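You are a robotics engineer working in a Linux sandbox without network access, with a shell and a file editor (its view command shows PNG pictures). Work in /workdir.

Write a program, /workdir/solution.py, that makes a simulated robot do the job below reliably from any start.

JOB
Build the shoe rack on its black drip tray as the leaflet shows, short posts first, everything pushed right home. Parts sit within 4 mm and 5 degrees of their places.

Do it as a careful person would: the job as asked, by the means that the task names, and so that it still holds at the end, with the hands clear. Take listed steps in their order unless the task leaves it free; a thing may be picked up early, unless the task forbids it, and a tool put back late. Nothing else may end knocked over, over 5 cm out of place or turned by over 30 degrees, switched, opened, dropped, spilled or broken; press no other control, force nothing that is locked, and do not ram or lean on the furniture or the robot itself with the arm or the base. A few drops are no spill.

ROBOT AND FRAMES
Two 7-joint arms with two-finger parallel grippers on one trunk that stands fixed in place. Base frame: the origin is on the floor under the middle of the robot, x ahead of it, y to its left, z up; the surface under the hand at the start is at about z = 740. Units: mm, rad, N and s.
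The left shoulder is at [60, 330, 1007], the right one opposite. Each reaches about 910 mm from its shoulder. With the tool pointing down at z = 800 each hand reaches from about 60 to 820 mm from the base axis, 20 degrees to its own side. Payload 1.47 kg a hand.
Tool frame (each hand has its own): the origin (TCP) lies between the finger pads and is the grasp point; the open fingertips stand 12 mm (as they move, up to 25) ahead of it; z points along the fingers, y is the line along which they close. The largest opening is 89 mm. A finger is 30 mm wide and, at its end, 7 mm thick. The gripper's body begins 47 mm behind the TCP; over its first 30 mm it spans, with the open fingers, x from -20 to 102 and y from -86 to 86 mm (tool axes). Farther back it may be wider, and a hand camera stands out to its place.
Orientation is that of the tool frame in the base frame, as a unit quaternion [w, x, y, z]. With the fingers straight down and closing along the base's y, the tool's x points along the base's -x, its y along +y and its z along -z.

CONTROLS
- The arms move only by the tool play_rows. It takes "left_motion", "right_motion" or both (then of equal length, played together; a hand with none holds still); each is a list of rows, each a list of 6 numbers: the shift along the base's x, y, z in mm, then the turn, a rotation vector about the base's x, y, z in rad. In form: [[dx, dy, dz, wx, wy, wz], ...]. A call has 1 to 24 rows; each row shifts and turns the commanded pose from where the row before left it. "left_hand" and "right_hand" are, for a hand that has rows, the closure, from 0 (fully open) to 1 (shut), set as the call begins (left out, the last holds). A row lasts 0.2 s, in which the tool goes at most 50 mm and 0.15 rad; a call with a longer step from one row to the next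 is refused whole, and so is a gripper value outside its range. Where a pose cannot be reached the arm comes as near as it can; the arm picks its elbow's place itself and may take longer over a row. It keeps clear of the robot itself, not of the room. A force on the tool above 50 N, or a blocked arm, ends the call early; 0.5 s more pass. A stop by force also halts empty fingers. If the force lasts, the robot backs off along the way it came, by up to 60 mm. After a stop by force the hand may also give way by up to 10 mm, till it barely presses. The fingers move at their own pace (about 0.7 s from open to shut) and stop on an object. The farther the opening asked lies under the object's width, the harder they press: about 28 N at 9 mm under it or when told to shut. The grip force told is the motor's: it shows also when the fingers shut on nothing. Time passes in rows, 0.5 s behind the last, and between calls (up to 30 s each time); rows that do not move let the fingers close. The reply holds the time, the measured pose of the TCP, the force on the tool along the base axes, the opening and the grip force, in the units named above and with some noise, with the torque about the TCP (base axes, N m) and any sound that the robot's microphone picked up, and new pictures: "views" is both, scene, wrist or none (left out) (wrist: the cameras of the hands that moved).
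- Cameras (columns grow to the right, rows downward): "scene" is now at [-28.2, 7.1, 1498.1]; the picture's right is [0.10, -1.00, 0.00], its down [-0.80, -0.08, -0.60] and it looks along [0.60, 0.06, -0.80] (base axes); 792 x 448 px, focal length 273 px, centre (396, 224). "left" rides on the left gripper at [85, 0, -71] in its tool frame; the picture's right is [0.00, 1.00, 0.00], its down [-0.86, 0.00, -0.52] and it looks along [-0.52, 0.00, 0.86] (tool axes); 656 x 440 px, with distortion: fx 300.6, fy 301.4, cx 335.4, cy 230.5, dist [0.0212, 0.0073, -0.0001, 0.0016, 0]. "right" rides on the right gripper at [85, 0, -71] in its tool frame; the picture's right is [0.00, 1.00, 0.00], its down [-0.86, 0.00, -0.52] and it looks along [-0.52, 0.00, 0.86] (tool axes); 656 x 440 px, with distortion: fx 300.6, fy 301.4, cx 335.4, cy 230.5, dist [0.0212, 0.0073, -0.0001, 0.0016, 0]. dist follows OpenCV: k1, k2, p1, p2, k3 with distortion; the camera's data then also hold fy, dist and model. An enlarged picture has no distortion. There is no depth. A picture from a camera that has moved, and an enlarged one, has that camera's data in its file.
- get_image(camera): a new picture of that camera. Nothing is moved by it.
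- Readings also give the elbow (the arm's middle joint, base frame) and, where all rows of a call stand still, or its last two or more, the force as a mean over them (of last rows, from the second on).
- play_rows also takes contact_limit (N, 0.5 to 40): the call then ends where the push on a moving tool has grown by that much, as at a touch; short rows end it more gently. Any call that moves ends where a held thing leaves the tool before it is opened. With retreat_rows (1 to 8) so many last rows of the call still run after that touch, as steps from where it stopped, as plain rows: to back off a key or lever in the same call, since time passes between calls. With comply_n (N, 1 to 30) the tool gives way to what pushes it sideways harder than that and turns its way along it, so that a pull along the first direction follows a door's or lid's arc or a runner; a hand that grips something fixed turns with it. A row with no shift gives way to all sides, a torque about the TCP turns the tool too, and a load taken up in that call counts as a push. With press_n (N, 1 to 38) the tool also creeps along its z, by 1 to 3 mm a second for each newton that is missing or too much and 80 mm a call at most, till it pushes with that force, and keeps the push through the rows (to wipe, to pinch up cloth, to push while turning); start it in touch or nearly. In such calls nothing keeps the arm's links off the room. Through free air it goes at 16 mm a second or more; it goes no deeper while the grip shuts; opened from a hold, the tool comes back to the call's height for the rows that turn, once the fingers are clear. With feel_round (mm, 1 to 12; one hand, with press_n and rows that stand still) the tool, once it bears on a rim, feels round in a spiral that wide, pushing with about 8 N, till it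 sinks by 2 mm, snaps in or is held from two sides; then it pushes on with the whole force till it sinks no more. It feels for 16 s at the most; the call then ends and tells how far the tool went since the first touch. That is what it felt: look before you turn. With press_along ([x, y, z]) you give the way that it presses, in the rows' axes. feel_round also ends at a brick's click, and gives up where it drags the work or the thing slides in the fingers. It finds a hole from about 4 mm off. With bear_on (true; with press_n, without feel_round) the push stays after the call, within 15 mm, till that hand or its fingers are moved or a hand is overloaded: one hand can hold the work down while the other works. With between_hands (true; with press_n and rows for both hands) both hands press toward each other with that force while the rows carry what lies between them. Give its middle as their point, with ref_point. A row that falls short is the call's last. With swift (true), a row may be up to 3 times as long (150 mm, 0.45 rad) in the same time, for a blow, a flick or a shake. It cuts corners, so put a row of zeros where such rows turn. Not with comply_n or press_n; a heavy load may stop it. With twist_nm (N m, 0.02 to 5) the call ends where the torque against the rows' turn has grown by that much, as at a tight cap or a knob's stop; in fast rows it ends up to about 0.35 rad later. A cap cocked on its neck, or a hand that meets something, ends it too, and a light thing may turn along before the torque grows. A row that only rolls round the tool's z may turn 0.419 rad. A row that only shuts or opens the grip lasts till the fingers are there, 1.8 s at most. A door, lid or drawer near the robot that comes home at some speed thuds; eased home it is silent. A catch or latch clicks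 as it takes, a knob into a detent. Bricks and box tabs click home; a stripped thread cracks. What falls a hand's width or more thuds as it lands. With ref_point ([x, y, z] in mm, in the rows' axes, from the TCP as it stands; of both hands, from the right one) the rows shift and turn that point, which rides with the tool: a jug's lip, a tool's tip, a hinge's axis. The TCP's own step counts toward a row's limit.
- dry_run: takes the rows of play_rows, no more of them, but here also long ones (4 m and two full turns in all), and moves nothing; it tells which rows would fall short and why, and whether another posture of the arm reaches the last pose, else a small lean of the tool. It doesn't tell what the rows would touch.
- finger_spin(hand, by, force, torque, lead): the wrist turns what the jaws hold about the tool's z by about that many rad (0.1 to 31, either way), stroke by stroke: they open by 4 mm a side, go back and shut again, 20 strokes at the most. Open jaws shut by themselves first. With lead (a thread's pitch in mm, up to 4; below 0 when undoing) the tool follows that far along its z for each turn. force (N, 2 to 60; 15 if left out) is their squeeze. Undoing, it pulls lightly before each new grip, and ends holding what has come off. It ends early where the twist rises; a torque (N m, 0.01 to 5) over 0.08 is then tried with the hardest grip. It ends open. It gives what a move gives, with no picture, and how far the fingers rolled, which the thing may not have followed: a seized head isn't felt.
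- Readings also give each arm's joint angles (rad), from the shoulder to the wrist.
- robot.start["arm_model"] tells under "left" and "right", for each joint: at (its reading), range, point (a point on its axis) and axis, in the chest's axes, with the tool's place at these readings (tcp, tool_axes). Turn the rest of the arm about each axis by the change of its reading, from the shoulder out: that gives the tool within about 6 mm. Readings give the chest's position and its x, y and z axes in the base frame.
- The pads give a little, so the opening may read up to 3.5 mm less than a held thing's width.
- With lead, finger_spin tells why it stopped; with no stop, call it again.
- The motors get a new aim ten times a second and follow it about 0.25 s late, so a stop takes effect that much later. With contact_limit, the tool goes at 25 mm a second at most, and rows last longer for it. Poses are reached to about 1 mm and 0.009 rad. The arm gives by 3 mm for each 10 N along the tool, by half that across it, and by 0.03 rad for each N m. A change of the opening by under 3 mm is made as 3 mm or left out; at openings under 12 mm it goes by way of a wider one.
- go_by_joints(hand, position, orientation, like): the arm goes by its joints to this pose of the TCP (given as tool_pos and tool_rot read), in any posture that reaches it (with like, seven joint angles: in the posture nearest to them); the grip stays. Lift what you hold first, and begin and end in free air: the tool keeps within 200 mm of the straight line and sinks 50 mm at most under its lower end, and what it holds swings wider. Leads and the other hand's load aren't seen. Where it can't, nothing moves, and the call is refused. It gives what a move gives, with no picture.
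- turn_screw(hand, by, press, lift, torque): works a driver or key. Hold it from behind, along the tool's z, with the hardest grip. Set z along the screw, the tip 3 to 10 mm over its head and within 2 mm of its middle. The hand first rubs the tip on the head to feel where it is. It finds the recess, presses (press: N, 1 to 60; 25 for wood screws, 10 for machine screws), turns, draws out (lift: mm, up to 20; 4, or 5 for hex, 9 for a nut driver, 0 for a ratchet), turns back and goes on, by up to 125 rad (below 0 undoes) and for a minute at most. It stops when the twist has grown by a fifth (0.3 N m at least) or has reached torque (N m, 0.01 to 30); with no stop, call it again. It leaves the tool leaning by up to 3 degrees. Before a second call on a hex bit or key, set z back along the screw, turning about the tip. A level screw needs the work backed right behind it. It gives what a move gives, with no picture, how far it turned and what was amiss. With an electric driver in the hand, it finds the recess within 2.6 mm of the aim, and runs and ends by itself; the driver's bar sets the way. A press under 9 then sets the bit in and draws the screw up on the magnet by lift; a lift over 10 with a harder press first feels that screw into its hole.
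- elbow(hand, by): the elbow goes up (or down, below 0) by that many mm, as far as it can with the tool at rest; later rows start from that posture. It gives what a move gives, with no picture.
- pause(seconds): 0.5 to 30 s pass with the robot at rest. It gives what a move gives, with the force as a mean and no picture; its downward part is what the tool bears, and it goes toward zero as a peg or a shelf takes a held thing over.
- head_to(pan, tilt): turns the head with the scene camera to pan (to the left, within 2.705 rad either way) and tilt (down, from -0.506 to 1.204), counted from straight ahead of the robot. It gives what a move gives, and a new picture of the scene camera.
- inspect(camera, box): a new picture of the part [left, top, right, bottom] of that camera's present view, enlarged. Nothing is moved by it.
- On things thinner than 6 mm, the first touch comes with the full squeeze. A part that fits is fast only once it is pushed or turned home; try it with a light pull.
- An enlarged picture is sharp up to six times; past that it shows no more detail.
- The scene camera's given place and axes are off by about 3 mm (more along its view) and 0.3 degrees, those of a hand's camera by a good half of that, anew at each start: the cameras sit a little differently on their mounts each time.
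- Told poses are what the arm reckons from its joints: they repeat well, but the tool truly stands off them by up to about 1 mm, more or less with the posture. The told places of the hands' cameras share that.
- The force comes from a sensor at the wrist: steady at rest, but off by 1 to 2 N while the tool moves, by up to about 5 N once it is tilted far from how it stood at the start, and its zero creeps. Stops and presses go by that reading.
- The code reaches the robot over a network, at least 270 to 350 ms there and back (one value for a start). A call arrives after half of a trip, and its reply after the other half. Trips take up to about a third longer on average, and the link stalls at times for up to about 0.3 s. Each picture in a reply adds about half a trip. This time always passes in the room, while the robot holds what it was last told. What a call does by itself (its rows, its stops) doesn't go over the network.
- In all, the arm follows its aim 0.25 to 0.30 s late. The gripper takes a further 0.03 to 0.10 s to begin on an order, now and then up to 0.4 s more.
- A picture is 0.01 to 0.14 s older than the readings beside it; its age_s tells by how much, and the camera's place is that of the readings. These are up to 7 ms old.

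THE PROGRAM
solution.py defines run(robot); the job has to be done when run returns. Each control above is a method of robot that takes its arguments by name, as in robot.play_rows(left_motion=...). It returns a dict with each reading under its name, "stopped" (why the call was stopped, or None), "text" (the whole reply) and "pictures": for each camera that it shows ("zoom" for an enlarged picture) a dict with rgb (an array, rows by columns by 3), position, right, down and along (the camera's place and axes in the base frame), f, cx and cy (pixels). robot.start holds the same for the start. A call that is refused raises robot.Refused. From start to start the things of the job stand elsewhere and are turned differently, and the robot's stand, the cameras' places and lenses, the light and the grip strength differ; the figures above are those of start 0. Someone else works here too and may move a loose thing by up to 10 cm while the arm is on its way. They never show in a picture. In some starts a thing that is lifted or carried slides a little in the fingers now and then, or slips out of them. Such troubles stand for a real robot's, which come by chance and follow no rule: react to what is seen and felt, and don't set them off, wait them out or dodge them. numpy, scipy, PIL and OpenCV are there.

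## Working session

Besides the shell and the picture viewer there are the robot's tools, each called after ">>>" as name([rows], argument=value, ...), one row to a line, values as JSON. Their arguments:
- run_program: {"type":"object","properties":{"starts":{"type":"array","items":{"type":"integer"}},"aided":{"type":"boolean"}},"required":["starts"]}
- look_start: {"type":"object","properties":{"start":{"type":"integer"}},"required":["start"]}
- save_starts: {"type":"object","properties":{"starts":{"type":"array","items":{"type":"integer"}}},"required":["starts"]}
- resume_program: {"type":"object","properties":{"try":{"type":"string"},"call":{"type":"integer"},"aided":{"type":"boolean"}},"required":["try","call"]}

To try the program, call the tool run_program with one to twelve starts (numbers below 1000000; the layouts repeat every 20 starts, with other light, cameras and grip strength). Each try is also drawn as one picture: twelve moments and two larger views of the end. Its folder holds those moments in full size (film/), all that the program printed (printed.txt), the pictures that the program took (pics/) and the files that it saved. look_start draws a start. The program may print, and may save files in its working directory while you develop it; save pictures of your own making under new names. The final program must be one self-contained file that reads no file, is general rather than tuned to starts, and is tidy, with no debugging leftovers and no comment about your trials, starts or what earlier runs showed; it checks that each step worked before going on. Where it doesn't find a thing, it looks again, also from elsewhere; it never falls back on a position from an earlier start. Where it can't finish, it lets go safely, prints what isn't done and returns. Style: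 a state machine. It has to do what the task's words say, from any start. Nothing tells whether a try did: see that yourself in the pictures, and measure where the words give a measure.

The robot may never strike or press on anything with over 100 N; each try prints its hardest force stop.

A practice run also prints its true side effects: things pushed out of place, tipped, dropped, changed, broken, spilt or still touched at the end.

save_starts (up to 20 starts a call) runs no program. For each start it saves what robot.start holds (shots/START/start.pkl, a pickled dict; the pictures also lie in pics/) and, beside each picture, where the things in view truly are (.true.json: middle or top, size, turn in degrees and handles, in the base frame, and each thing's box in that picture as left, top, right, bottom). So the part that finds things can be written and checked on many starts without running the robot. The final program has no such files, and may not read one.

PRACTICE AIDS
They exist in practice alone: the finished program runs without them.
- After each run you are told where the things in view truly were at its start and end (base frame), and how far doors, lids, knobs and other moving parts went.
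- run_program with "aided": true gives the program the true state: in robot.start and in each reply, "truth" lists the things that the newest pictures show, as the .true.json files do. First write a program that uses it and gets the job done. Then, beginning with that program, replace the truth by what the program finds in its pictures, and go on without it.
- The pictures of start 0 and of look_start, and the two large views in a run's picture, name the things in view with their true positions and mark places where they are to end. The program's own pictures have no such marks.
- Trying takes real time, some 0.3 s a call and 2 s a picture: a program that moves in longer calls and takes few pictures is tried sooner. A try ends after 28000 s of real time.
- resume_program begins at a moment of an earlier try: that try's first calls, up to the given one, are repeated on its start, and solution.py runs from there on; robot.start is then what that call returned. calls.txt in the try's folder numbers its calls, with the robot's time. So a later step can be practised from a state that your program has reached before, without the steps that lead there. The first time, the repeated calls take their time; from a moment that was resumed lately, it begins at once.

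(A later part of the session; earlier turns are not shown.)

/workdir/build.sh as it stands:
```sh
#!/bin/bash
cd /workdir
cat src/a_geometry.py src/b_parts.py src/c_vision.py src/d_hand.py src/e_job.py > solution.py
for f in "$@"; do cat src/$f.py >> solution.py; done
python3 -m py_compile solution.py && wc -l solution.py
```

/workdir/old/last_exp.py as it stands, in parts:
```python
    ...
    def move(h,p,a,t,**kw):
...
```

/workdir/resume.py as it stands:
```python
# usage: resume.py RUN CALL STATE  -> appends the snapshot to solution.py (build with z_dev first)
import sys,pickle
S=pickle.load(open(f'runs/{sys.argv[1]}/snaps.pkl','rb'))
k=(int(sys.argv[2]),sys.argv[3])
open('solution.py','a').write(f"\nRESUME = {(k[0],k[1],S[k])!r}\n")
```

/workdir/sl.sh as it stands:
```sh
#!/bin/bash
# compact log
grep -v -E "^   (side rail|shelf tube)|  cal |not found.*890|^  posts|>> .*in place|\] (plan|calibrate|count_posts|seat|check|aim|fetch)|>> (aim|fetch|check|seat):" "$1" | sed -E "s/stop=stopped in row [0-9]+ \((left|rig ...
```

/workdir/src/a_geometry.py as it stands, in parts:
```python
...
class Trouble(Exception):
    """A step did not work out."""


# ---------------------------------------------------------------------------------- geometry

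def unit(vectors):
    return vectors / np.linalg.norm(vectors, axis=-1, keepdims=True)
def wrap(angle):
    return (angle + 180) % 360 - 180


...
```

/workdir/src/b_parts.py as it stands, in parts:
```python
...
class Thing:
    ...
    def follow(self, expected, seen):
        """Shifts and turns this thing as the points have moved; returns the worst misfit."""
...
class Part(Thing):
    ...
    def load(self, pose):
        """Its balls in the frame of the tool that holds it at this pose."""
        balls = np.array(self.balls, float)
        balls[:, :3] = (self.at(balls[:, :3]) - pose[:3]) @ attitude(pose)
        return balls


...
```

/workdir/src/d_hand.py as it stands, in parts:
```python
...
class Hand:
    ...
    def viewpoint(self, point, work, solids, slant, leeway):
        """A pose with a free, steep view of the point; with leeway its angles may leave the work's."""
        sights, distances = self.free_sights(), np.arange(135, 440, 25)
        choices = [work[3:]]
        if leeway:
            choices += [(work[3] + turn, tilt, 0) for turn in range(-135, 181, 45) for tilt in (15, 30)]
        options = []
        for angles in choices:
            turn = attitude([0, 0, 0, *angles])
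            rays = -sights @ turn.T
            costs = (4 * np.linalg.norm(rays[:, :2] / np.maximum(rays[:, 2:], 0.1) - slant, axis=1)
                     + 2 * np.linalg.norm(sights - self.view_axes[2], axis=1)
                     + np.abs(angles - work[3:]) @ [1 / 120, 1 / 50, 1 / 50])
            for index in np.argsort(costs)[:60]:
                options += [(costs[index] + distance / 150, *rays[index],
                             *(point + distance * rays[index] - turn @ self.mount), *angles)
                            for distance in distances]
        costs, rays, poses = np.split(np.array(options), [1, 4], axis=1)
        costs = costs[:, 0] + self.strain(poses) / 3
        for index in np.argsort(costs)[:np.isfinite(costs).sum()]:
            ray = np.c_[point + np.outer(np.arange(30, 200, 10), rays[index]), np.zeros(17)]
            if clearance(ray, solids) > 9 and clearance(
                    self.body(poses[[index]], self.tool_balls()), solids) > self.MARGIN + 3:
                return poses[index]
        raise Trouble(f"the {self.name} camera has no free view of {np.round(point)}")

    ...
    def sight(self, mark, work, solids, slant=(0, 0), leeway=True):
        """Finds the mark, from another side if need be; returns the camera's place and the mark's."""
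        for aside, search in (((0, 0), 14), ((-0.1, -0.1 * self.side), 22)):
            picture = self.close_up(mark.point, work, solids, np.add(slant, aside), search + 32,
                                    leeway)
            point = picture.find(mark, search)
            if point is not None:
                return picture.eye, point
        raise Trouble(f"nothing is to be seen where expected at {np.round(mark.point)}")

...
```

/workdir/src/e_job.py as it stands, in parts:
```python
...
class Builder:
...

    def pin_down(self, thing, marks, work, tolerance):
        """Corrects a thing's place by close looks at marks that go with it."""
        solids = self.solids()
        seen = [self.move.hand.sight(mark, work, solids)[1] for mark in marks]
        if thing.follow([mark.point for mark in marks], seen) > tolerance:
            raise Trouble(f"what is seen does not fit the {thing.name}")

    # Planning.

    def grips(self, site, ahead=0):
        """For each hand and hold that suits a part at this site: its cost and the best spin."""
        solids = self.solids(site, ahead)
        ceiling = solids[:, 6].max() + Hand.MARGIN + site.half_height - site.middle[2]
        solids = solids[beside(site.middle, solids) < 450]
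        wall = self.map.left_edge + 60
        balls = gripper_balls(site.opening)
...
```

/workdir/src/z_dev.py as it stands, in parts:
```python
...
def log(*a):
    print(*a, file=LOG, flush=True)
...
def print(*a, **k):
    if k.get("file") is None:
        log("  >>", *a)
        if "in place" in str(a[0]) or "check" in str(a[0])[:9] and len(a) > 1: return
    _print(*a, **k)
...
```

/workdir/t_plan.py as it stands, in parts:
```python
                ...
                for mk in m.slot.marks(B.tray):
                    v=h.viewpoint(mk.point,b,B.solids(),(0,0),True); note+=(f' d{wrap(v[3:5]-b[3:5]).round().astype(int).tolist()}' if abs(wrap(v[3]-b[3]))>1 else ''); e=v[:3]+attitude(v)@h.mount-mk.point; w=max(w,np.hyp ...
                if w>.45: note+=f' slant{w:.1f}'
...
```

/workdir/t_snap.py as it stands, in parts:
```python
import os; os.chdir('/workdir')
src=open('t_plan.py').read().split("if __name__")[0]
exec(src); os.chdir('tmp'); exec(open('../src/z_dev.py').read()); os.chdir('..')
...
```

```bash
cd /workdir && python3 - <<'E'
s=open('src/e_job.py').read()
old=s[s.index("    def pin_down("):s.index("    # Planning.")]
new='''    def pin_down(self, thing, marks, work, tolerance):
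        """Corrects a thing's place by close looks at marks that go with it; three of four will do."""
        solids, pairs, misses = self.solids(), [], 0
        for mark in marks:
            try:
                pairs.append((mark.point, self.move.hand.sight(mark, work, solids)[1]))
            except Unseen:
                misses += 1
                if len(marks) - misses < 3:
                    raise
        if thing.follow(*zip(*pairs)) > tolerance:
            raise Trouble(f"what is seen does not fit the {thing.name}")

'''
s=s.replace(old,new)
open('src/e_job.py','w').write(s)
s=open('src/a_geometry.py').read()
s=s.replace('''    """A step did not work out."""
''','''    """A step did not work out."""


class Unseen(Trouble):
    """A mark could not be seen where it was expected."""
''')
open('src/a_geometry.py','w').write(s)
s=open('src/d_hand.py').read()
s=s.replace('raise Trouble(f"the {self.name} camera has no free view','raise Unseen(f"the {self.name} camera has no free view').replace('raise Trouble(f"nothing is to be seen where','raise Unseen(f"nothing is to be seen where')
open('src/d_hand.py','w').write(s)
s=open('t_plan.py').read()
s=s.replace("""                    v=h.viewpoint(mk.point,b,B.solids(),(0,0),True); note""","""                    try: v=h.viewpoint(mk.point,b,B.solids(),(0,0),True)
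                    except Unseen: note+=' nv'; continue
                    note""").replace("note+=(f' d{wrap(v[3:5]-b[3:5]).round().astype(int).tolist()}' if abs(wrap(v[3]-b[3]))>1 else '');","note+='';")
open('t_plan.py','w').write(s)
E
(python3 t_plan.py 0 1 2 3 4 5 6 7 8 9 > tmp/p1.txt 2>&1 & python3 t_plan.py 10 11 12 13 14 15 16 17 18 19 > tmp/p2.txt 2>&1; wait); cat tmp/p1.txt tmp/p2.txt | sed 's/p[RL][01] //g'; ./build.sh z_dev
```

```text
0 18s rL2 rL0 tR1 tR1 tR1 rL2 rL0 tR1 tR1 tR0
1 18s rL2 rL0 tR1 tR1 tR1 rL0 rL0 tR1 tR1 tR0
2 19s rL1 rL0 tR1 tR1 tL1 rL0 rL0 tL0 tR1 tR0
3 17s rL2 rL0 tR1 tR1 tR1 rL1 rL0 tR1 tR1 tR0
4 18s rL4[-12,0,5>-141] slant0.5 rL0 tR1 tR0 tR1 rL5[-12,0,-26>-141] rL0 tR1 tR1 tR0
5 21s rL6[-12,0,-1>-151] rL0 tR2 slant0.5 tR1 slant0.5 tR1 slant0.5 STAGEL0 rR0 rL0 tR2 nv tR2 nv tR1 nv
6 19s rL2 rL0 tR1 slant0.5 tR1 tR1 rL3 rL0 tL1 tR1 nv tR0 nv
7 17s rL3 rL0 tL2 tR1 slant0.5 tR1 slant0.5 rL0 rL0 tR2 nv tL2 tR1 nv
8 18s rL4[-12,0,-15>-146] slant0.5 rL0 tR1 slant0.5 tR1 tR1 rL3 rL0 tR1 slant0.5 tR1 slant0.5 tR0 slant0.5
9 18s rL0 rL0 tR1 slant0.5 tR1 tR1 rL0 rL0 tR1 nv tR1 nv tR0 nv
10 21s STAGEL4[-12,0,-16>-165] rL1 rL0 tR1 tR1 tR1 STAGEL6[-12,0,5>-165] rL2 rL2 tR1 tR1 tR0
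11 19s rL3 rL0 tR1 tR1 tR1 rL5[-12,0,-1>-138] rL0 tR1 tR1 tR1
12 20s STAGEL1 rR2 rL0 tR1 tR1 tR1 STAGEL2 rR5[12,60,-168>13] rL0 tR1 tR1 tR0
13 18s rL0 rL0 tR1 tR1 tR1 rL0 rL0 tR1 tR1 tR0
14 18s rL2 rL0 tR1 tR1 tR1 rL3 rL0 tR1 tR1 tR0
15 18s rL1 rL0 tR1 tR1 tR1 rL3 rL0 tR1 slant0.5 tR1 tR0
16 19s rL3 rL0 tR1 tR1 tR1 rL3 rL0 tL1 tR1 tR0
17 17s rL0 rL0 tR1 tR1 tR1 rL1 rL0 tR1 tR1 tR0
18 17s rL0 rL0 tL1 tR1 slant0.5 tR1 rL3 rL0 tR1 nv tR1 nv tR0 nv
19 18s rL0 rL0 tR1 tR0 tR1 rL1 rL1 tR1 tR1 tR0
1165 solution.py
```

>>> run_program(starts=[3,4,5,7,10,12,13,18], aided=true)

```text
start 3: the program ran to its end; ended at 1143 s after 651 calls; force stops 0; side effects: none; picture: runs/016_start3/film.png
truly, at the start (base frame, mm): rack drip tray middle [531.0, 7.0, 754.0], turned -87.0 degrees; short post middle [335.0, 149.0, 775.0], turned -95.0 degrees; short post middle [331.0, 105.0, 775.0], turned -95.0 degrees; short post middle [327.0, 60.0, 775.0], turned -95.0 degrees; short post middle [324.0, 16.0, 775.0], turned -95.0 degrees; side rail middle [515.0, 231.0, 762.0], turned -91.0 degrees; side rail middle [552.0, 316.0, 762.0], turned -90.0 degrees; shelf tube middle [462.0, -275.0, 760.0], turned 5.0 degrees; shelf tube middle [466.0, -318.0, 760.0], turned 5.0 degrees; shelf tube middle [470.0, -361.0, 760.0], turned 5.0 degrees; long post middle [349.0, 326.0, 815.0], turned -95.0 degrees; long post middle [345.0, 282.0, 815.0], turned -95.0 degrees; long post middle [342.0, 238.0, 815.0], turned -95.0 degrees; long post middle [338.0, 193.0, 815.0], turned -95.0 degrees; side rail middle [551.0, 417.0, 762.0], turned -91.0 degrees; side rail middle [397.0, 478.0, 762.0], turned 87.0 degrees
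truly, at the end (base frame, mm): rack drip tray middle [531.0, 8.0, 754.0], turned -87.0 degrees; short post middle [425.0, 163.0, 779.0], turned -76.0 degrees; short post middle [441.0, -157.0, 779.0], turned -120.0 degrees; short post middle [637.0, -147.0, 779.0], turned -134.0 degrees; short post middle [621.0, 173.0, 779.0], turned -61.0 degrees; side rail middle [539.0, -147.0, 816.0], turned 93.0 degrees; side rail middle [524.0, 163.0, 970.0], turned -87.0 degrees; shelf tube middle [471.0, 6.0, 974.0], turned 93.0 degrees; shelf tube middle [531.0, 9.0, 974.0], turned 93.0 degrees; shelf tube middle [531.0, 9.0, 820.0], turned 93.0 degrees; long post middle [425.0, 163.0, 893.0], turned -107.0 degrees; long post middle [637.0, -146.0, 893.0], turned -137.0 degrees; long post middle [441.0, -156.0, 893.0], turned -136.0 degrees; long post middle [621.0, 173.0, 893.0], turned -17.0 degrees; side rail middle [523.0, 163.0, 816.0], turned -87.0 degrees; side rail middle [539.0, -146.0, 970.0], turned 93.0 degrees
The rack is built.
clock 1142.8 calls 651

start 4: the program ran to its end; ended at 1230 s after 666 calls; force stops 0; side effects: none; picture: runs/016_start4/film.png
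truly, at the start (base frame, mm): rack drip tray middle [617.0, 64.0, 754.0], turned -88.0 degrees; short post middle [441.0, 172.0, 775.0], turned -88.0 degrees; short post middle [442.0, 128.0, 775.0], turned -88.0 degrees; short post middle [443.0, 83.0, 775.0], turned -88.0 degrees; short post middle [445.0, 39.0, 775.0], turned -88.0 degrees; side rail middle [608.0, 303.0, 762.0], turned -88.0 degrees; side rail middle [652.0, 369.0, 762.0], turned -88.0 degrees; shelf tube middle [554.0, -215.0, 760.0], turned 7.0 degrees; shelf tube middle [559.0, -257.0, 760.0], turned 7.0 degrees; shelf tube middle [564.0, -300.0, 760.0], turned 7.0 degrees; long post middle [436.0, 350.0, 815.0], turned -88.0 degrees; long post middle [437.0, 306.0, 815.0], turned -88.0 degrees; long post middle [439.0, 261.0, 815.0], turned -88.0 degrees; long post middle [440.0, 217.0, 815.0], turned -88.0 degrees; side rail middle [551.0, 462.0, 762.0], turned -101.0 degrees; side rail middle [682.0, 586.0, 762.0], turned -74.0 degrees
truly, at the end (base frame, mm): rack drip tray middle [617.0, 65.0, 754.0], turned -89.0 degrees; short post middle [515.0, 222.0, 779.0], turned -42.0 degrees; short post middle [523.0, -98.0, 779.0], turned -100.0 degrees; short post middle [711.0, 227.0, 779.0], turned -42.0 degrees; short post middle [719.0, -93.0, 779.0], turned -115.0 degrees; side rail middle [620.0, -91.0, 816.0], turned 91.0 degrees; side rail middle [614.0, 220.0, 970.0], turned -89.0 degrees; shelf tube middle [557.0, 65.0, 974.0], turned 91.0 degrees; shelf tube middle [617.0, 66.0, 974.0], turned 91.0 degrees; shelf tube middle [677.0, 66.0, 974.0], turned 91.0 degrees; long post middle [523.0, -99.0, 893.0], turned -87.0 degrees; long post middle [515.0, 223.0, 893.0], turned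 -87.0 degrees; long post middle [719.0, -94.0, 893.0], turned -147.0 degrees; long post middle [711.0, 227.0, 893.0], turned -87.0 degrees; side rail middle [620.0, -91.0, 970.0], turned 92.0 degrees; side rail middle [613.0, 220.0, 816.0], turned -89.0 degrees
The rack is built.
clock 1230.3 calls 666

start 5: the program ran to its end; ended at 1513 s after 819 calls; force stops 0; side effects: none; picture: runs/016_start5/film.png
truly, at the start (base frame, mm): rack drip tray middle [687.0, 124.0, 754.0], turned -91.0 degrees; short post middle [493.0, 193.0, 775.0], turned -84.0 degrees; short post middle [497.0, 149.0, 775.0], turned -84.0 degrees; short post middle [501.0, 105.0, 775.0], turned -84.0 degrees; short post middle [506.0, 60.0, 775.0], turned -84.0 degrees; side rail middle [682.0, 346.0, 762.0], turned -90.0 degrees; side rail middle [686.0, 419.0, 762.0], turned -88.0 degrees; shelf tube middle [731.0, -110.0, 760.0], turned 5.0 degrees; shelf tube middle [735.0, -153.0, 760.0], turned 5.0 degrees; shelf tube middle [738.0, -196.0, 760.0], turned 5.0 degrees; long post middle [475.0, 370.0, 815.0], turned -84.0 degrees; long post middle [480.0, 326.0, 815.0], turned -84.0 degrees; long post middle [484.0, 282.0, 815.0], turned -84.0 degrees; long post middle [488.0, 237.0, 815.0], turned -84.0 degrees; side rail middle [738.0, 505.0, 762.0], turned -82.0 degrees; side rail middle [739.0, 622.0, 762.0], turned -76.0 degrees
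truly, at the end (base frame, mm): rack drip tray middle [686.0, 124.0, 754.0], turned -91.0 degrees; short post middle [587.0, -35.0, 779.0], turned -100.0 degrees; short post middle [590.0, 285.0, 779.0], turned -99.0 degrees; side rail middle [685.0, -31.0, 816.0], turned 89.0 degrees; side rail middle [684.0, -31.0, 970.0], turned 89.0 degrees; shelf tube middle [626.0, 125.0, 974.0], turned 89.0 degrees; shelf tube middle [687.0, 124.0, 974.0], turned 89.0 degrees; shelf tube middle [747.0, 123.0, 974.0], turned 89.0 degrees; long post middle [786.0, 282.0, 893.0], turned -25.0 degrees; long post middle [587.0, -35.0, 893.0], turned -71.0 degrees; long post middle [590.0, 285.0, 893.0], turned -85.0 degrees; long post middle [783.0, -37.0, 893.0], turned -131.0 degrees; side rail middle [688.0, 278.0, 970.0], turned -91.0 degrees; side rail middle [688.0, 279.0, 816.0], turned -91.0 degrees; shelf tube middle [627.0, 125.0, 820.0], turned 89.0 degrees; shelf tube middle [687.0, 124.0, 820.0], turned 89.0 degrees
fetch: nothing is to be seen where expected at [835. 525. 784.]
seat: the shelf tube stays 8 mm above its seat
check: the right camera has no free view of [747. 280. 974.]
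check: the right camera has no free view of [687. 280. 974.]
The rack is built.
clock 1513.1 calls 819

start 7: the program ran to its end; ended at 2687 s after 1313 calls; force stops 0; side effects: none; picture: runs/016_start7/film.png
truly, at the start (base frame, mm): rack drip tray middle [658.0, 167.0, 754.0], turned -96.0 degrees; short post middle [437.0, 159.0, 775.0], turned -98.0 degrees; short post middle [431.0, 115.0, 775.0], turned -98.0 degrees; short post middle [424.0, 71.0, 775.0], turned -98.0 degrees; short post middle [418.0, 27.0, 775.0], turned -98.0 degrees; side rail middle [625.0, 399.0, 762.0], turned -87.0 degrees; side rail middle [669.0, 461.0, 762.0], turned -89.0 degrees; shelf tube middle [658.0, -115.0, 760.0], turned -6.0 degrees; shelf tube middle [654.0, -158.0, 760.0], turned -6.0 degrees; shelf tube middle [650.0, -201.0, 760.0], turned -6.0 degrees; long post middle [463.0, 335.0, 815.0], turned -98.0 degrees; long post middle [457.0, 291.0, 815.0], turned -98.0 degrees; long post middle [450.0, 247.0, 815.0], turned -98.0 degrees; long post middle [444.0, 203.0, 815.0], turned -98.0 degrees; side rail middle [684.0, 566.0, 762.0], turned -79.0 degrees; side rail middle [503.0, 706.0, 762.0], turned 86.0 degrees
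truly, at the end (base frame, mm): rack drip tray middle [659.0, 168.0, 754.0], turned -96.0 degrees; short post middle [545.0, 20.0, 779.0], turned -74.0 degrees; short post middle [578.0, 338.0, 779.0], turned -40.0 degrees; side rail middle [643.0, 14.0, 816.0], turned 84.0 degrees; side rail middle [675.0, 323.0, 816.0], turned -96.0 degrees; shelf tube middle [719.0, 162.0, 820.0], turned -96.0 degrees; shelf tube middle [657.0, -153.0, 760.0], turned -4.0 degrees; shelf tube middle [650.0, -197.0, 760.0], turned -5.0 degrees; long post middle [773.0, 319.0, 893.0], turned -29.0 degrees; long post middle [578.0, 338.0, 893.0], turned -90.0 degrees; long post middle [545.0, 24.0, 893.0], turned -118.0 degrees; long post middle [740.0, 0.0, 893.0], turned -152.0 degrees; side rail middle [676.0, 325.0, 970.0], turned -95.0 degrees; side rail middle [644.0, 20.0, 970.0], turned 82.0 degrees; shelf tube middle [719.0, 166.0, 974.0], turned 84.0 degrees; shelf tube middle [599.0, 175.0, 820.0], turned 84.0 degrees
aim: what is seen does not fit the tray
aim: what is seen does not fit the tray
aim: what is seen does not fit the tray
aim: what is seen does not fit the tray
aim: what is seen does not fit the tray
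aim: what is seen does not fit the tray
aim: what is seen does not fit the tray
aim: what is seen does not fit the tray
aim: what is seen does not fit the tray
aim: what is seen does not fit the tray
aim: what is seen does not fit the tray
aim: what is seen does not fit the tray
fetch: the left camera has no free view of [ 809. -208.  760.]
aim: what is seen does not fit the tray
Not done: upper middle tube, upper near tube
clock 2686.4 calls 1313

start 10: the program ran to its end; ended at 1799 s after 1055 calls; force stops 0; side effects: none; picture: runs/016_start10/film.png
truly, at the start (base frame, mm): rack drip tray middle [675.0, 4.0, 754.0], turned -89.0 degrees; short post middle [443.0, 54.0, 775.0], turned -85.0 degrees; short post middle [447.0, 10.0, 775.0], turned -85.0 degrees; short post middle [451.0, -34.0, 775.0], turned -85.0 degrees; short post middle [455.0, -79.0, 775.0], turned -85.0 degrees; side rail middle [610.0, 226.0, 762.0], turned -92.0 degrees; side rail middle [637.0, 293.0, 762.0], turned -89.0 degrees; shelf tube middle [504.0, -268.0, 760.0], turned 14.0 degrees; shelf tube middle [515.0, -310.0, 760.0], turned 14.0 degrees; shelf tube middle [525.0, -351.0, 760.0], turned 14.0 degrees; long post middle [428.0, 232.0, 815.0], turned -85.0 degrees; long post middle [432.0, 187.0, 815.0], turned -85.0 degrees; long post middle [436.0, 143.0, 815.0], turned -85.0 degrees; long post middle [440.0, 99.0, 815.0], turned -85.0 degrees; side rail middle [735.0, 381.0, 762.0], turned -95.0 degrees; side rail middle [519.0, 481.0, 762.0], turned -88.0 degrees
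truly, at the end (base frame, mm): rack drip tray middle [675.0, 4.0, 754.0], turned -89.0 degrees; short post middle [581.0, -158.0, 779.0], turned -114.0 degrees; short post middle [573.0, 162.0, 779.0], turned -83.0 degrees; short post middle [769.0, 166.0, 779.0], turned -53.0 degrees; short post middle [776.0, -154.0, 779.0], turned -98.0 degrees; side rail middle [610.0, 226.0, 762.0], turned -92.0 degrees; side rail middle [672.0, 159.0, 816.0], turned -89.0 degrees; shelf tube middle [615.0, 3.0, 820.0], turned 91.0 degrees; shelf tube middle [675.0, 4.0, 820.0], turned 91.0 degrees; shelf tube middle [735.0, 6.0, 820.0], turned 91.0 degrees; long post middle [769.0, 165.0, 893.0], turned -39.0 degrees; long post middle [573.0, 160.0, 893.0], turned -84.0 degrees; long post middle [580.0, -156.0, 893.0], turned -129.0 degrees; long post middle [777.0, -153.0, 893.0], turned -129.0 degrees; side rail middle [678.0, -151.0, 816.0], turned 91.0 degrees; side rail middle [505.0, 376.0, 762.0], turned -60.0 degrees
fetch: the left arm was stopped: stopped in row 14 (left hand): the arm was blocked; the commanded pose is now the measured one
survey: the left arm was stopped: stopped in row 2 (left hand): the arm was blocked; the commanded pose is now the measured one
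fetch: the left arm was stopped: stopped in row 13 (left hand): the arm was blocked; the commanded pose is now the measured one
fetch: the left arm was stopped: stopped in row 14 (left hand): the arm was blocked (forearm on something outside); the commanded pose is now the measured one
survey: the left arm was stopped: stopped in row 2 (left hand): the arm was blocked (forearm on something outside); the commanded pose is now the measured one
fetch: the left arm was stopped: stopped in row 13 (left hand): the arm was blocked; the commanded pose is now the measured one
fetch: the left arm was stopped: stopped in row 13 (left hand): the arm was blocked (forearm on something outside); the commanded pose is now the measured one
fetch: the left arm was stopped: stopped in row 13 (left hand): the arm was blocked; the commanded pose is now the measured one
fetch: the left arm was stopped: stopped in row 13 (left hand): the arm was blocked; the commanded pose is now the measured one
fetch: the left arm was stopped: stopped in row 13 (left hand): the arm was blocked; the commanded pose is now the measured one
fetch: the left arm was stopped: stopped in row 13 (left hand): the arm was blocked; the commanded pose is now the measured one
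seat: the left arm was stopped: stopped in row 15 (left hand): the arm was blocked (forearm on something outside); the commanded pose is now the measured one
fetch: the left arm was stopped: stopped in row 13 (left hand): the arm was blocked; the commanded pose is now the measured one
fetch: the left arm was stopped: stopped in row 14 (left hand): the arm was blocked (forearm on something outside); the commanded pose is now the measured one
Not done: upper right rail, upper left rail, upper far tube, upper middle tube, upper near tube
finish: the left arm was stopped: stopped in row 2 (left hand): the arm was blocked; the commanded pose is now the measured one
clock 1798.6 calls 1055

start 12: the program ran to its end; ended at 1336 s after 736 calls; force stops 0; side effects: none; picture: runs/016_start12/film.png
truly, at the start (base frame, mm): rack drip tray middle [670.0, 11.0, 754.0], turned -87.0 degrees; short post middle [468.0, 104.0, 775.0], turned -88.0 degrees; short post middle [470.0, 60.0, 775.0], turned -88.0 degrees; short post middle [472.0, 15.0, 775.0], turned -88.0 degrees; short post middle [473.0, -29.0, 775.0], turned -88.0 degrees; side rail middle [655.0, 246.0, 762.0], turned -86.0 degrees; side rail middle [631.0, 314.0, 762.0], turned -88.0 degrees; shelf tube middle [676.0, -277.0, 760.0], turned 18.0 degrees; shelf tube middle [689.0, -318.0, 760.0], turned 18.0 degrees; shelf tube middle [702.0, -359.0, 760.0], turned 18.0 degrees; long post middle [461.0, 282.0, 815.0], turned -88.0 degrees; long post middle [462.0, 238.0, 815.0], turned -88.0 degrees; long post middle [464.0, 193.0, 815.0], turned -88.0 degrees; long post middle [466.0, 149.0, 815.0], turned -88.0 degrees; side rail middle [631.0, 385.0, 762.0], turned -87.0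 degrees; side rail middle [556.0, 513.0, 762.0], turned -129.0 degrees
truly, at the end (base frame, mm): rack drip tray middle [669.0, 10.0, 754.0], turned -87.0 degrees; short post middle [579.0, -154.0, 779.0], turned -116.0 degrees; short post middle [564.0, 165.0, 779.0], turned -87.0 degrees; side rail middle [662.0, 165.0, 816.0], turned -87.0 degrees; side rail middle [678.0, -143.0, 970.0], turned 93.0 degrees; shelf tube middle [730.0, 13.0, 820.0], turned 93.0 degrees; shelf tube middle [670.0, 10.0, 820.0], turned 93.0 degrees; shelf tube middle [702.0, -359.0, 760.0], turned 18.0 degrees; long post middle [564.0, 164.0, 893.0], turned -100.0 degrees; long post middle [776.0, -144.0, 893.0], turned -145.0 degrees; long post middle [760.0, 173.0, 893.0], turned -39.0 degrees; long post middle [580.0, -153.0, 893.0], turned -115.0 degrees; side rail middle [677.0, -145.0, 816.0], turned 93.0 degrees; side rail middle [556.0, 513.0, 762.0], turned -129.0 degrees; shelf tube middle [715.0, -400.0, 760.0], turned 18.0 degrees; shelf tube middle [728.0, -441.0, 760.0], turned 18.0 degrees
fetch: nothing is to be seen where expected at [728. 395. 784.]
fetch: the left arm was stopped: stopped in row 2 (left hand): the arm was blocked; the commanded pose is now the measured one
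survey: the left arm was stopped: stopped in row 3 (left hand): the arm was blocked; the commanded pose is now the measured one
survey: the left arm was stopped: stopped in row 2 (left hand): the arm was blocked; the commanded pose is now the measured one
fetch: the left arm was stopped: stopped in row 2 (left hand): the arm was blocked; the commanded pose is now the measured one
survey: the left arm was stopped: stopped in row 2 (left hand): the arm was blocked; the commanded pose is now the measured one
survey: the left arm was stopped: stopped in row 3 (left hand): the arm was blocked; the commanded pose is now the measured one
fetch: the left arm was stopped: stopped in row 3 (left hand): the arm was blocked (forearm on something outside); the commanded pose is now the measured one
survey: the left arm was stopped: stopped in row 3 (left hand): the arm was blocked; the commanded pose is now the measured one
fetch: the left arm was stopped: stopped in row 2 (left hand): the arm was blocked; the commanded pose is now the measured one
survey: the left arm was stopped: stopped in row 2 (left hand): the arm was blocked; the commanded pose is now the measured one
survey: the left arm was stopped: stopped in row 2 (left hand): the arm was blocked; the commanded pose is now the measured one
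fetch: the left arm was stopped: stopped in row 3 (left hand): the arm was blocked; the commanded pose is now the measured one
survey: the left arm was stopped: stopped in row 2 (left hand): the arm was blocked; the commanded pose is now the measured one
Not done: upper left rail, upper far tube, upper middle tube, upper near tube
finish: the left arm was stopped: stopped in row 3 (left hand): the arm was blocked; the commanded pose is now the measured one
clock 1335.8 calls 736

start 13: the program ran to its end; ended at 1552 s after 855 calls; force stops 0; side effects: none; picture: runs/016_start13/film.png
truly, at the start (base frame, mm): rack drip tray middle [530.0, 42.0, 754.0], turned -88.0 degrees; short post middle [349.0, 101.0, 775.0], turned -86.0 degrees; short post middle [352.0, 56.0, 775.0], turned -86.0 degrees; short post middle [355.0, 12.0, 775.0], turned -86.0 degrees; short post middle [357.0, -33.0, 775.0], turned -86.0 degrees; side rail middle [535.0, 333.0, 762.0], turned -78.0 degrees; side rail middle [566.0, 433.0, 762.0], turned 92.0 degrees; shelf tube middle [555.0, -215.0, 760.0], turned 12.0 degrees; shelf tube middle [564.0, -257.0, 760.0], turned 12.0 degrees; shelf tube middle [574.0, -299.0, 760.0], turned 12.0 degrees; long post middle [337.0, 278.0, 815.0], turned -86.0 degrees; long post middle [340.0, 234.0, 815.0], turned -86.0 degrees; long post middle [343.0, 189.0, 815.0], turned -86.0 degrees; long post middle [346.0, 145.0, 815.0], turned -86.0 degrees; side rail middle [550.0, 574.0, 762.0], turned 105.0 degrees; side rail middle [489.0, 494.0, 762.0], turned -90.0 degrees
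truly, at the end (base frame, mm): rack drip tray middle [530.0, 41.0, 754.0], turned -88.0 degrees; short post middle [427.0, 198.0, 779.0], turned -23.0 degrees; short post middle [438.0, -122.0, 779.0], turned -101.0 degrees; short post middle [623.0, 205.0, 779.0], turned -56.0 degrees; short post middle [634.0, -116.0, 779.0], turned -114.0 degrees; side rail middle [526.0, 195.0, 970.0], turned -88.0 degrees; side rail middle [535.0, -114.0, 970.0], turned 92.0 degrees; shelf tube middle [531.0, 40.0, 974.0], turned 92.0 degrees; shelf tube middle [591.0, 42.0, 974.0], turned 92.0 degrees; shelf tube middle [471.0, 38.0, 974.0], turned 92.0 degrees; long post middle [634.0, -116.0, 893.0], turned -144.0 degrees; long post middle [427.0, 198.0, 893.0], turned -98.0 degrees; long post middle [438.0, -122.0, 893.0], turned -114.0 degrees; long post middle [623.0, 204.0, 893.0], turned -24.0 degrees; side rail middle [536.0, -114.0, 816.0], turned 92.0 degrees; side rail middle [525.0, 197.0, 816.0], turned -88.0 degrees
seat: the shelf tube stays 7 mm above its seat
seat: the shelf tube stays 9 mm above its seat
plan: no shelf tube is to be seen
fetch: nothing is to be seen where expected at [ 378. -344.  760.]
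The rack is built.
clock 1551.6 calls 855

start 18: the program ran to its end; ended at 1305 s after 749 calls; force stops 0; side effects: none; picture: runs/016_start18/film.png
truly, at the start (base frame, mm): rack drip tray middle [610.0, 160.0, 754.0], turned -97.0 degrees; short post middle [405.0, 161.0, 775.0], turned -95.0 degrees; short post middle [401.0, 116.0, 775.0], turned -95.0 degrees; short post middle [397.0, 72.0, 775.0], turned -95.0 degrees; short post middle [393.0, 28.0, 775.0], turned -95.0 degrees; side rail middle [584.0, 403.0, 762.0], turned -87.0 degrees; side rail middle [582.0, 459.0, 762.0], turned -90.0 degrees; shelf tube middle [649.0, -119.0, 760.0], turned -2.0 degrees; shelf tube middle [647.0, -162.0, 760.0], turned -2.0 degrees; shelf tube middle [645.0, -205.0, 760.0], turned -2.0 degrees; long post middle [420.0, 338.0, 815.0], turned -95.0 degrees; long post middle [416.0, 294.0, 815.0], turned -95.0 degrees; long post middle [412.0, 249.0, 815.0], turned -95.0 degrees; long post middle [409.0, 205.0, 815.0], turned -95.0 degrees; side rail middle [690.0, 554.0, 762.0], turned -98.0 degrees; side rail middle [601.0, 655.0, 762.0], turned 78.0 degrees
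truly, at the end (base frame, mm): rack drip tray middle [609.0, 159.0, 754.0], turned -97.0 degrees; short post middle [493.0, 12.0, 779.0], turned -89.0 degrees; short post middle [726.0, 306.0, 779.0], turned -58.0 degrees; short post middle [531.0, 329.0, 779.0], turned -43.0 degrees; side rail middle [628.0, 313.0, 816.0], turned -97.0 degrees; side rail middle [590.0, 5.0, 970.0], turned 83.0 degrees; shelf tube middle [609.0, 158.0, 820.0], turned 83.0 degrees; shelf tube middle [550.0, 166.0, 974.0], turned 83.0 degrees; shelf tube middle [609.0, 159.0, 974.0], turned 83.0 degrees; long post middle [531.0, 329.0, 893.0], turned -57.0 degrees; long post middle [493.0, 12.0, 893.0], turned -102.0 degrees; long post middle [687.0, -12.0, 893.0], turned -131.0 degrees; long post middle [726.0, 305.0, 893.0], turned -41.0 degrees; side rail middle [628.0, 312.0, 970.0], turned -97.0 degrees; side rail middle [591.0, 5.0, 816.0], turned 83.0 degrees; shelf tube middle [668.0, 152.0, 820.0], turned 83.0 degrees
seat: the shelf tube stays 8 mm above its seat
check: the right camera has no free view of [627. 311. 974.]
The rack is built.
clock 1304.7 calls 749
```

```bash
cd /workdir
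python3 - <<'E'
import pickle,numpy as np
for k in (10,12):
    T=pickle.load(open(f'runs/016_start{k}/trace.pkl','rb'))
    import re
    ns=[int(m) for m in re.findall(r'#(\d+) play_rows .*blocked',open(f'runs/016_start{k}/log.txt').read())]
    print(k,ns)
    for n in ns[:5]:
        t=T[n-1]; print('  ',n,t['state'],np.round(T[n-2]['pose']).tolist(),'->',np.round(t['pose']).tolist(),np.round(t['joints'],1).tolist(),t['elbow'])
for k in (3,4,5,7,10,12,13,18):
    T=pickle.load(open(f'runs/016_start{k}/trace.pkl','rb'))
    e=np.array([t['elbow'] for t in T if t['hand']=='left']); r=np.array([t['elbow'] for t in T if t['hand']=='right'])
    print(k,'elbow ymax',e[:,1].max(),'zmin',e[:,2].min(),'right ymin',r[:,1].min(),'zmin',r[:,2].min(),[l.split('edge')[1].strip() for l in open(f'runs/016_start{k}/log.txt') if 'edge' in l][0])
E
```

```text
10 [209, 210, 257, 304, 305, 352, 399, 446, 493, 540, 587, 645, 700, 1054, 1055]
   209 fetch [400.0, 480.0, 1120.0, -0.0, 10.0, 0.0] -> [503.0, 478.0, 956.0, -57.0, 20.0, -0.0] [-1.7, 1.5, 2.0, 2.1, -1.1, 1.6, -0.6] [63.1, 625.0, 1043.0]
   210 survey [503.0, 478.0, 956.0, -57.0, 20.0, -0.0] -> [501.0, 476.0, 956.0, -56.0, 20.0, -0.0] [-1.7, 1.5, 2.0, 2.1, -1.1, 1.6, -0.6] [61.0, 625.2, 1045.1]
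   257 fetch [401.0, 479.0, 1121.0, -0.0, 10.0, -0.0] -> [500.0, 480.0, 960.0, -55.0, 20.0, -0.0] [-1.7, 1.5, 2.0, 2.1, -1.1, 1.6, -0.5] [58.8, 625.1, 1047.0]
   304 fetch [400.0, 480.0, 1120.0, -0.0, 10.0, -0.0] -> [505.0, 478.0, 954.0, -58.0, 20.0, 0.0] [-1.7, 1.5, 1.9, 2.0, -1.1, 1.6, -0.6] [65.1, 625.2, 1042.0]
   305 survey [505.0, 478.0, 954.0, -58.0, 20.0, 0.0] -> [503.0, 476.0, 954.0, -57.0, 20.0, 0.0] [-1.7, 1.5, 2.0, 2.1, -1.1, 1.6, -0.6] [62.0, 625.1, 1044.0]
12 [603, 604, 605, 636, 637, 638, 669, 670, 701, 702, 703, 734, 735, 736]
   603 fetch [608.0, 478.0, 815.0, -39.0, 30.0, -0.0] -> [603.0, 480.0, 816.0, -39.0, 30.0, -0.0] [-1.6, 1.6, 1.6, 2.0, -1.5, 1.1, -0.4] [93.9, 625.0, 986.1]
   604 survey [603.0, 480.0, 816.0, -39.0, 30.0, -0.0] -> [583.0, 482.0, 842.0, -35.0, 28.0, -0.0] [-1.7, 1.6, 1.6, 2.1, -1.4, 1.1, -0.3] [78.1, 627.0, 1008.1]
   605 survey [583.0, 482.0, 842.0, -35.0, 28.0, -0.0] -> [581.0, 481.0, 846.0, -35.0, 28.0, -0.0] [-1.7, 1.6, 1.6, 2.1, -1.4, 1.1, -0.2] [76.9, 626.8, 1010.1]
   636 fetch [608.0, 477.0, 815.0, -39.0, 30.0, -0.0] -> [601.0, 481.0, 815.0, -39.0, 30.0, -0.0] [-1.6, 1.7, 1.6, 2.0, -1.5, 1.1, -0.4] [93.1, 624.7, 984.1]
   637 survey [601.0, 481.0, 815.0, -39.0, 30.0, -0.0] -> [598.0, 479.0, 818.0, -38.0, 30.0, -0.0] [-1.6, 1.6, 1.6, 2.0, -1.5, 1.1, -0.3] [90.0, 625.0, 986.9]
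3 elbow ymax 625.2 zmin 970.0 right ymin -626.1 zmin 958.9 627.0
4 elbow ymax 625.1 zmin 977.0 right ymin -626.1 zmin 955.1 683.0
5 elbow ymax 627.1 zmin 972.0 right ymin -614.0 zmin 965.1 727.0
7 elbow ymax 628.1 zmin 970.0 right ymin -603.0 zmin 1024.0 773.0
10 elbow ymax 627.9 zmin 988.0 right ymin -627.1 zmin 955.0 629.0
12 elbow ymax 627.1 zmin 984.0 right ymin -626.9 zmin 973.0 627.0
13 elbow ymax 627.0 zmin 995.9 right ymin -625.2 zmin 948.9 673.0
18 elbow ymax 627.1 zmin 962.1 right ymin -619.1 zmin 956.9 777.0
```

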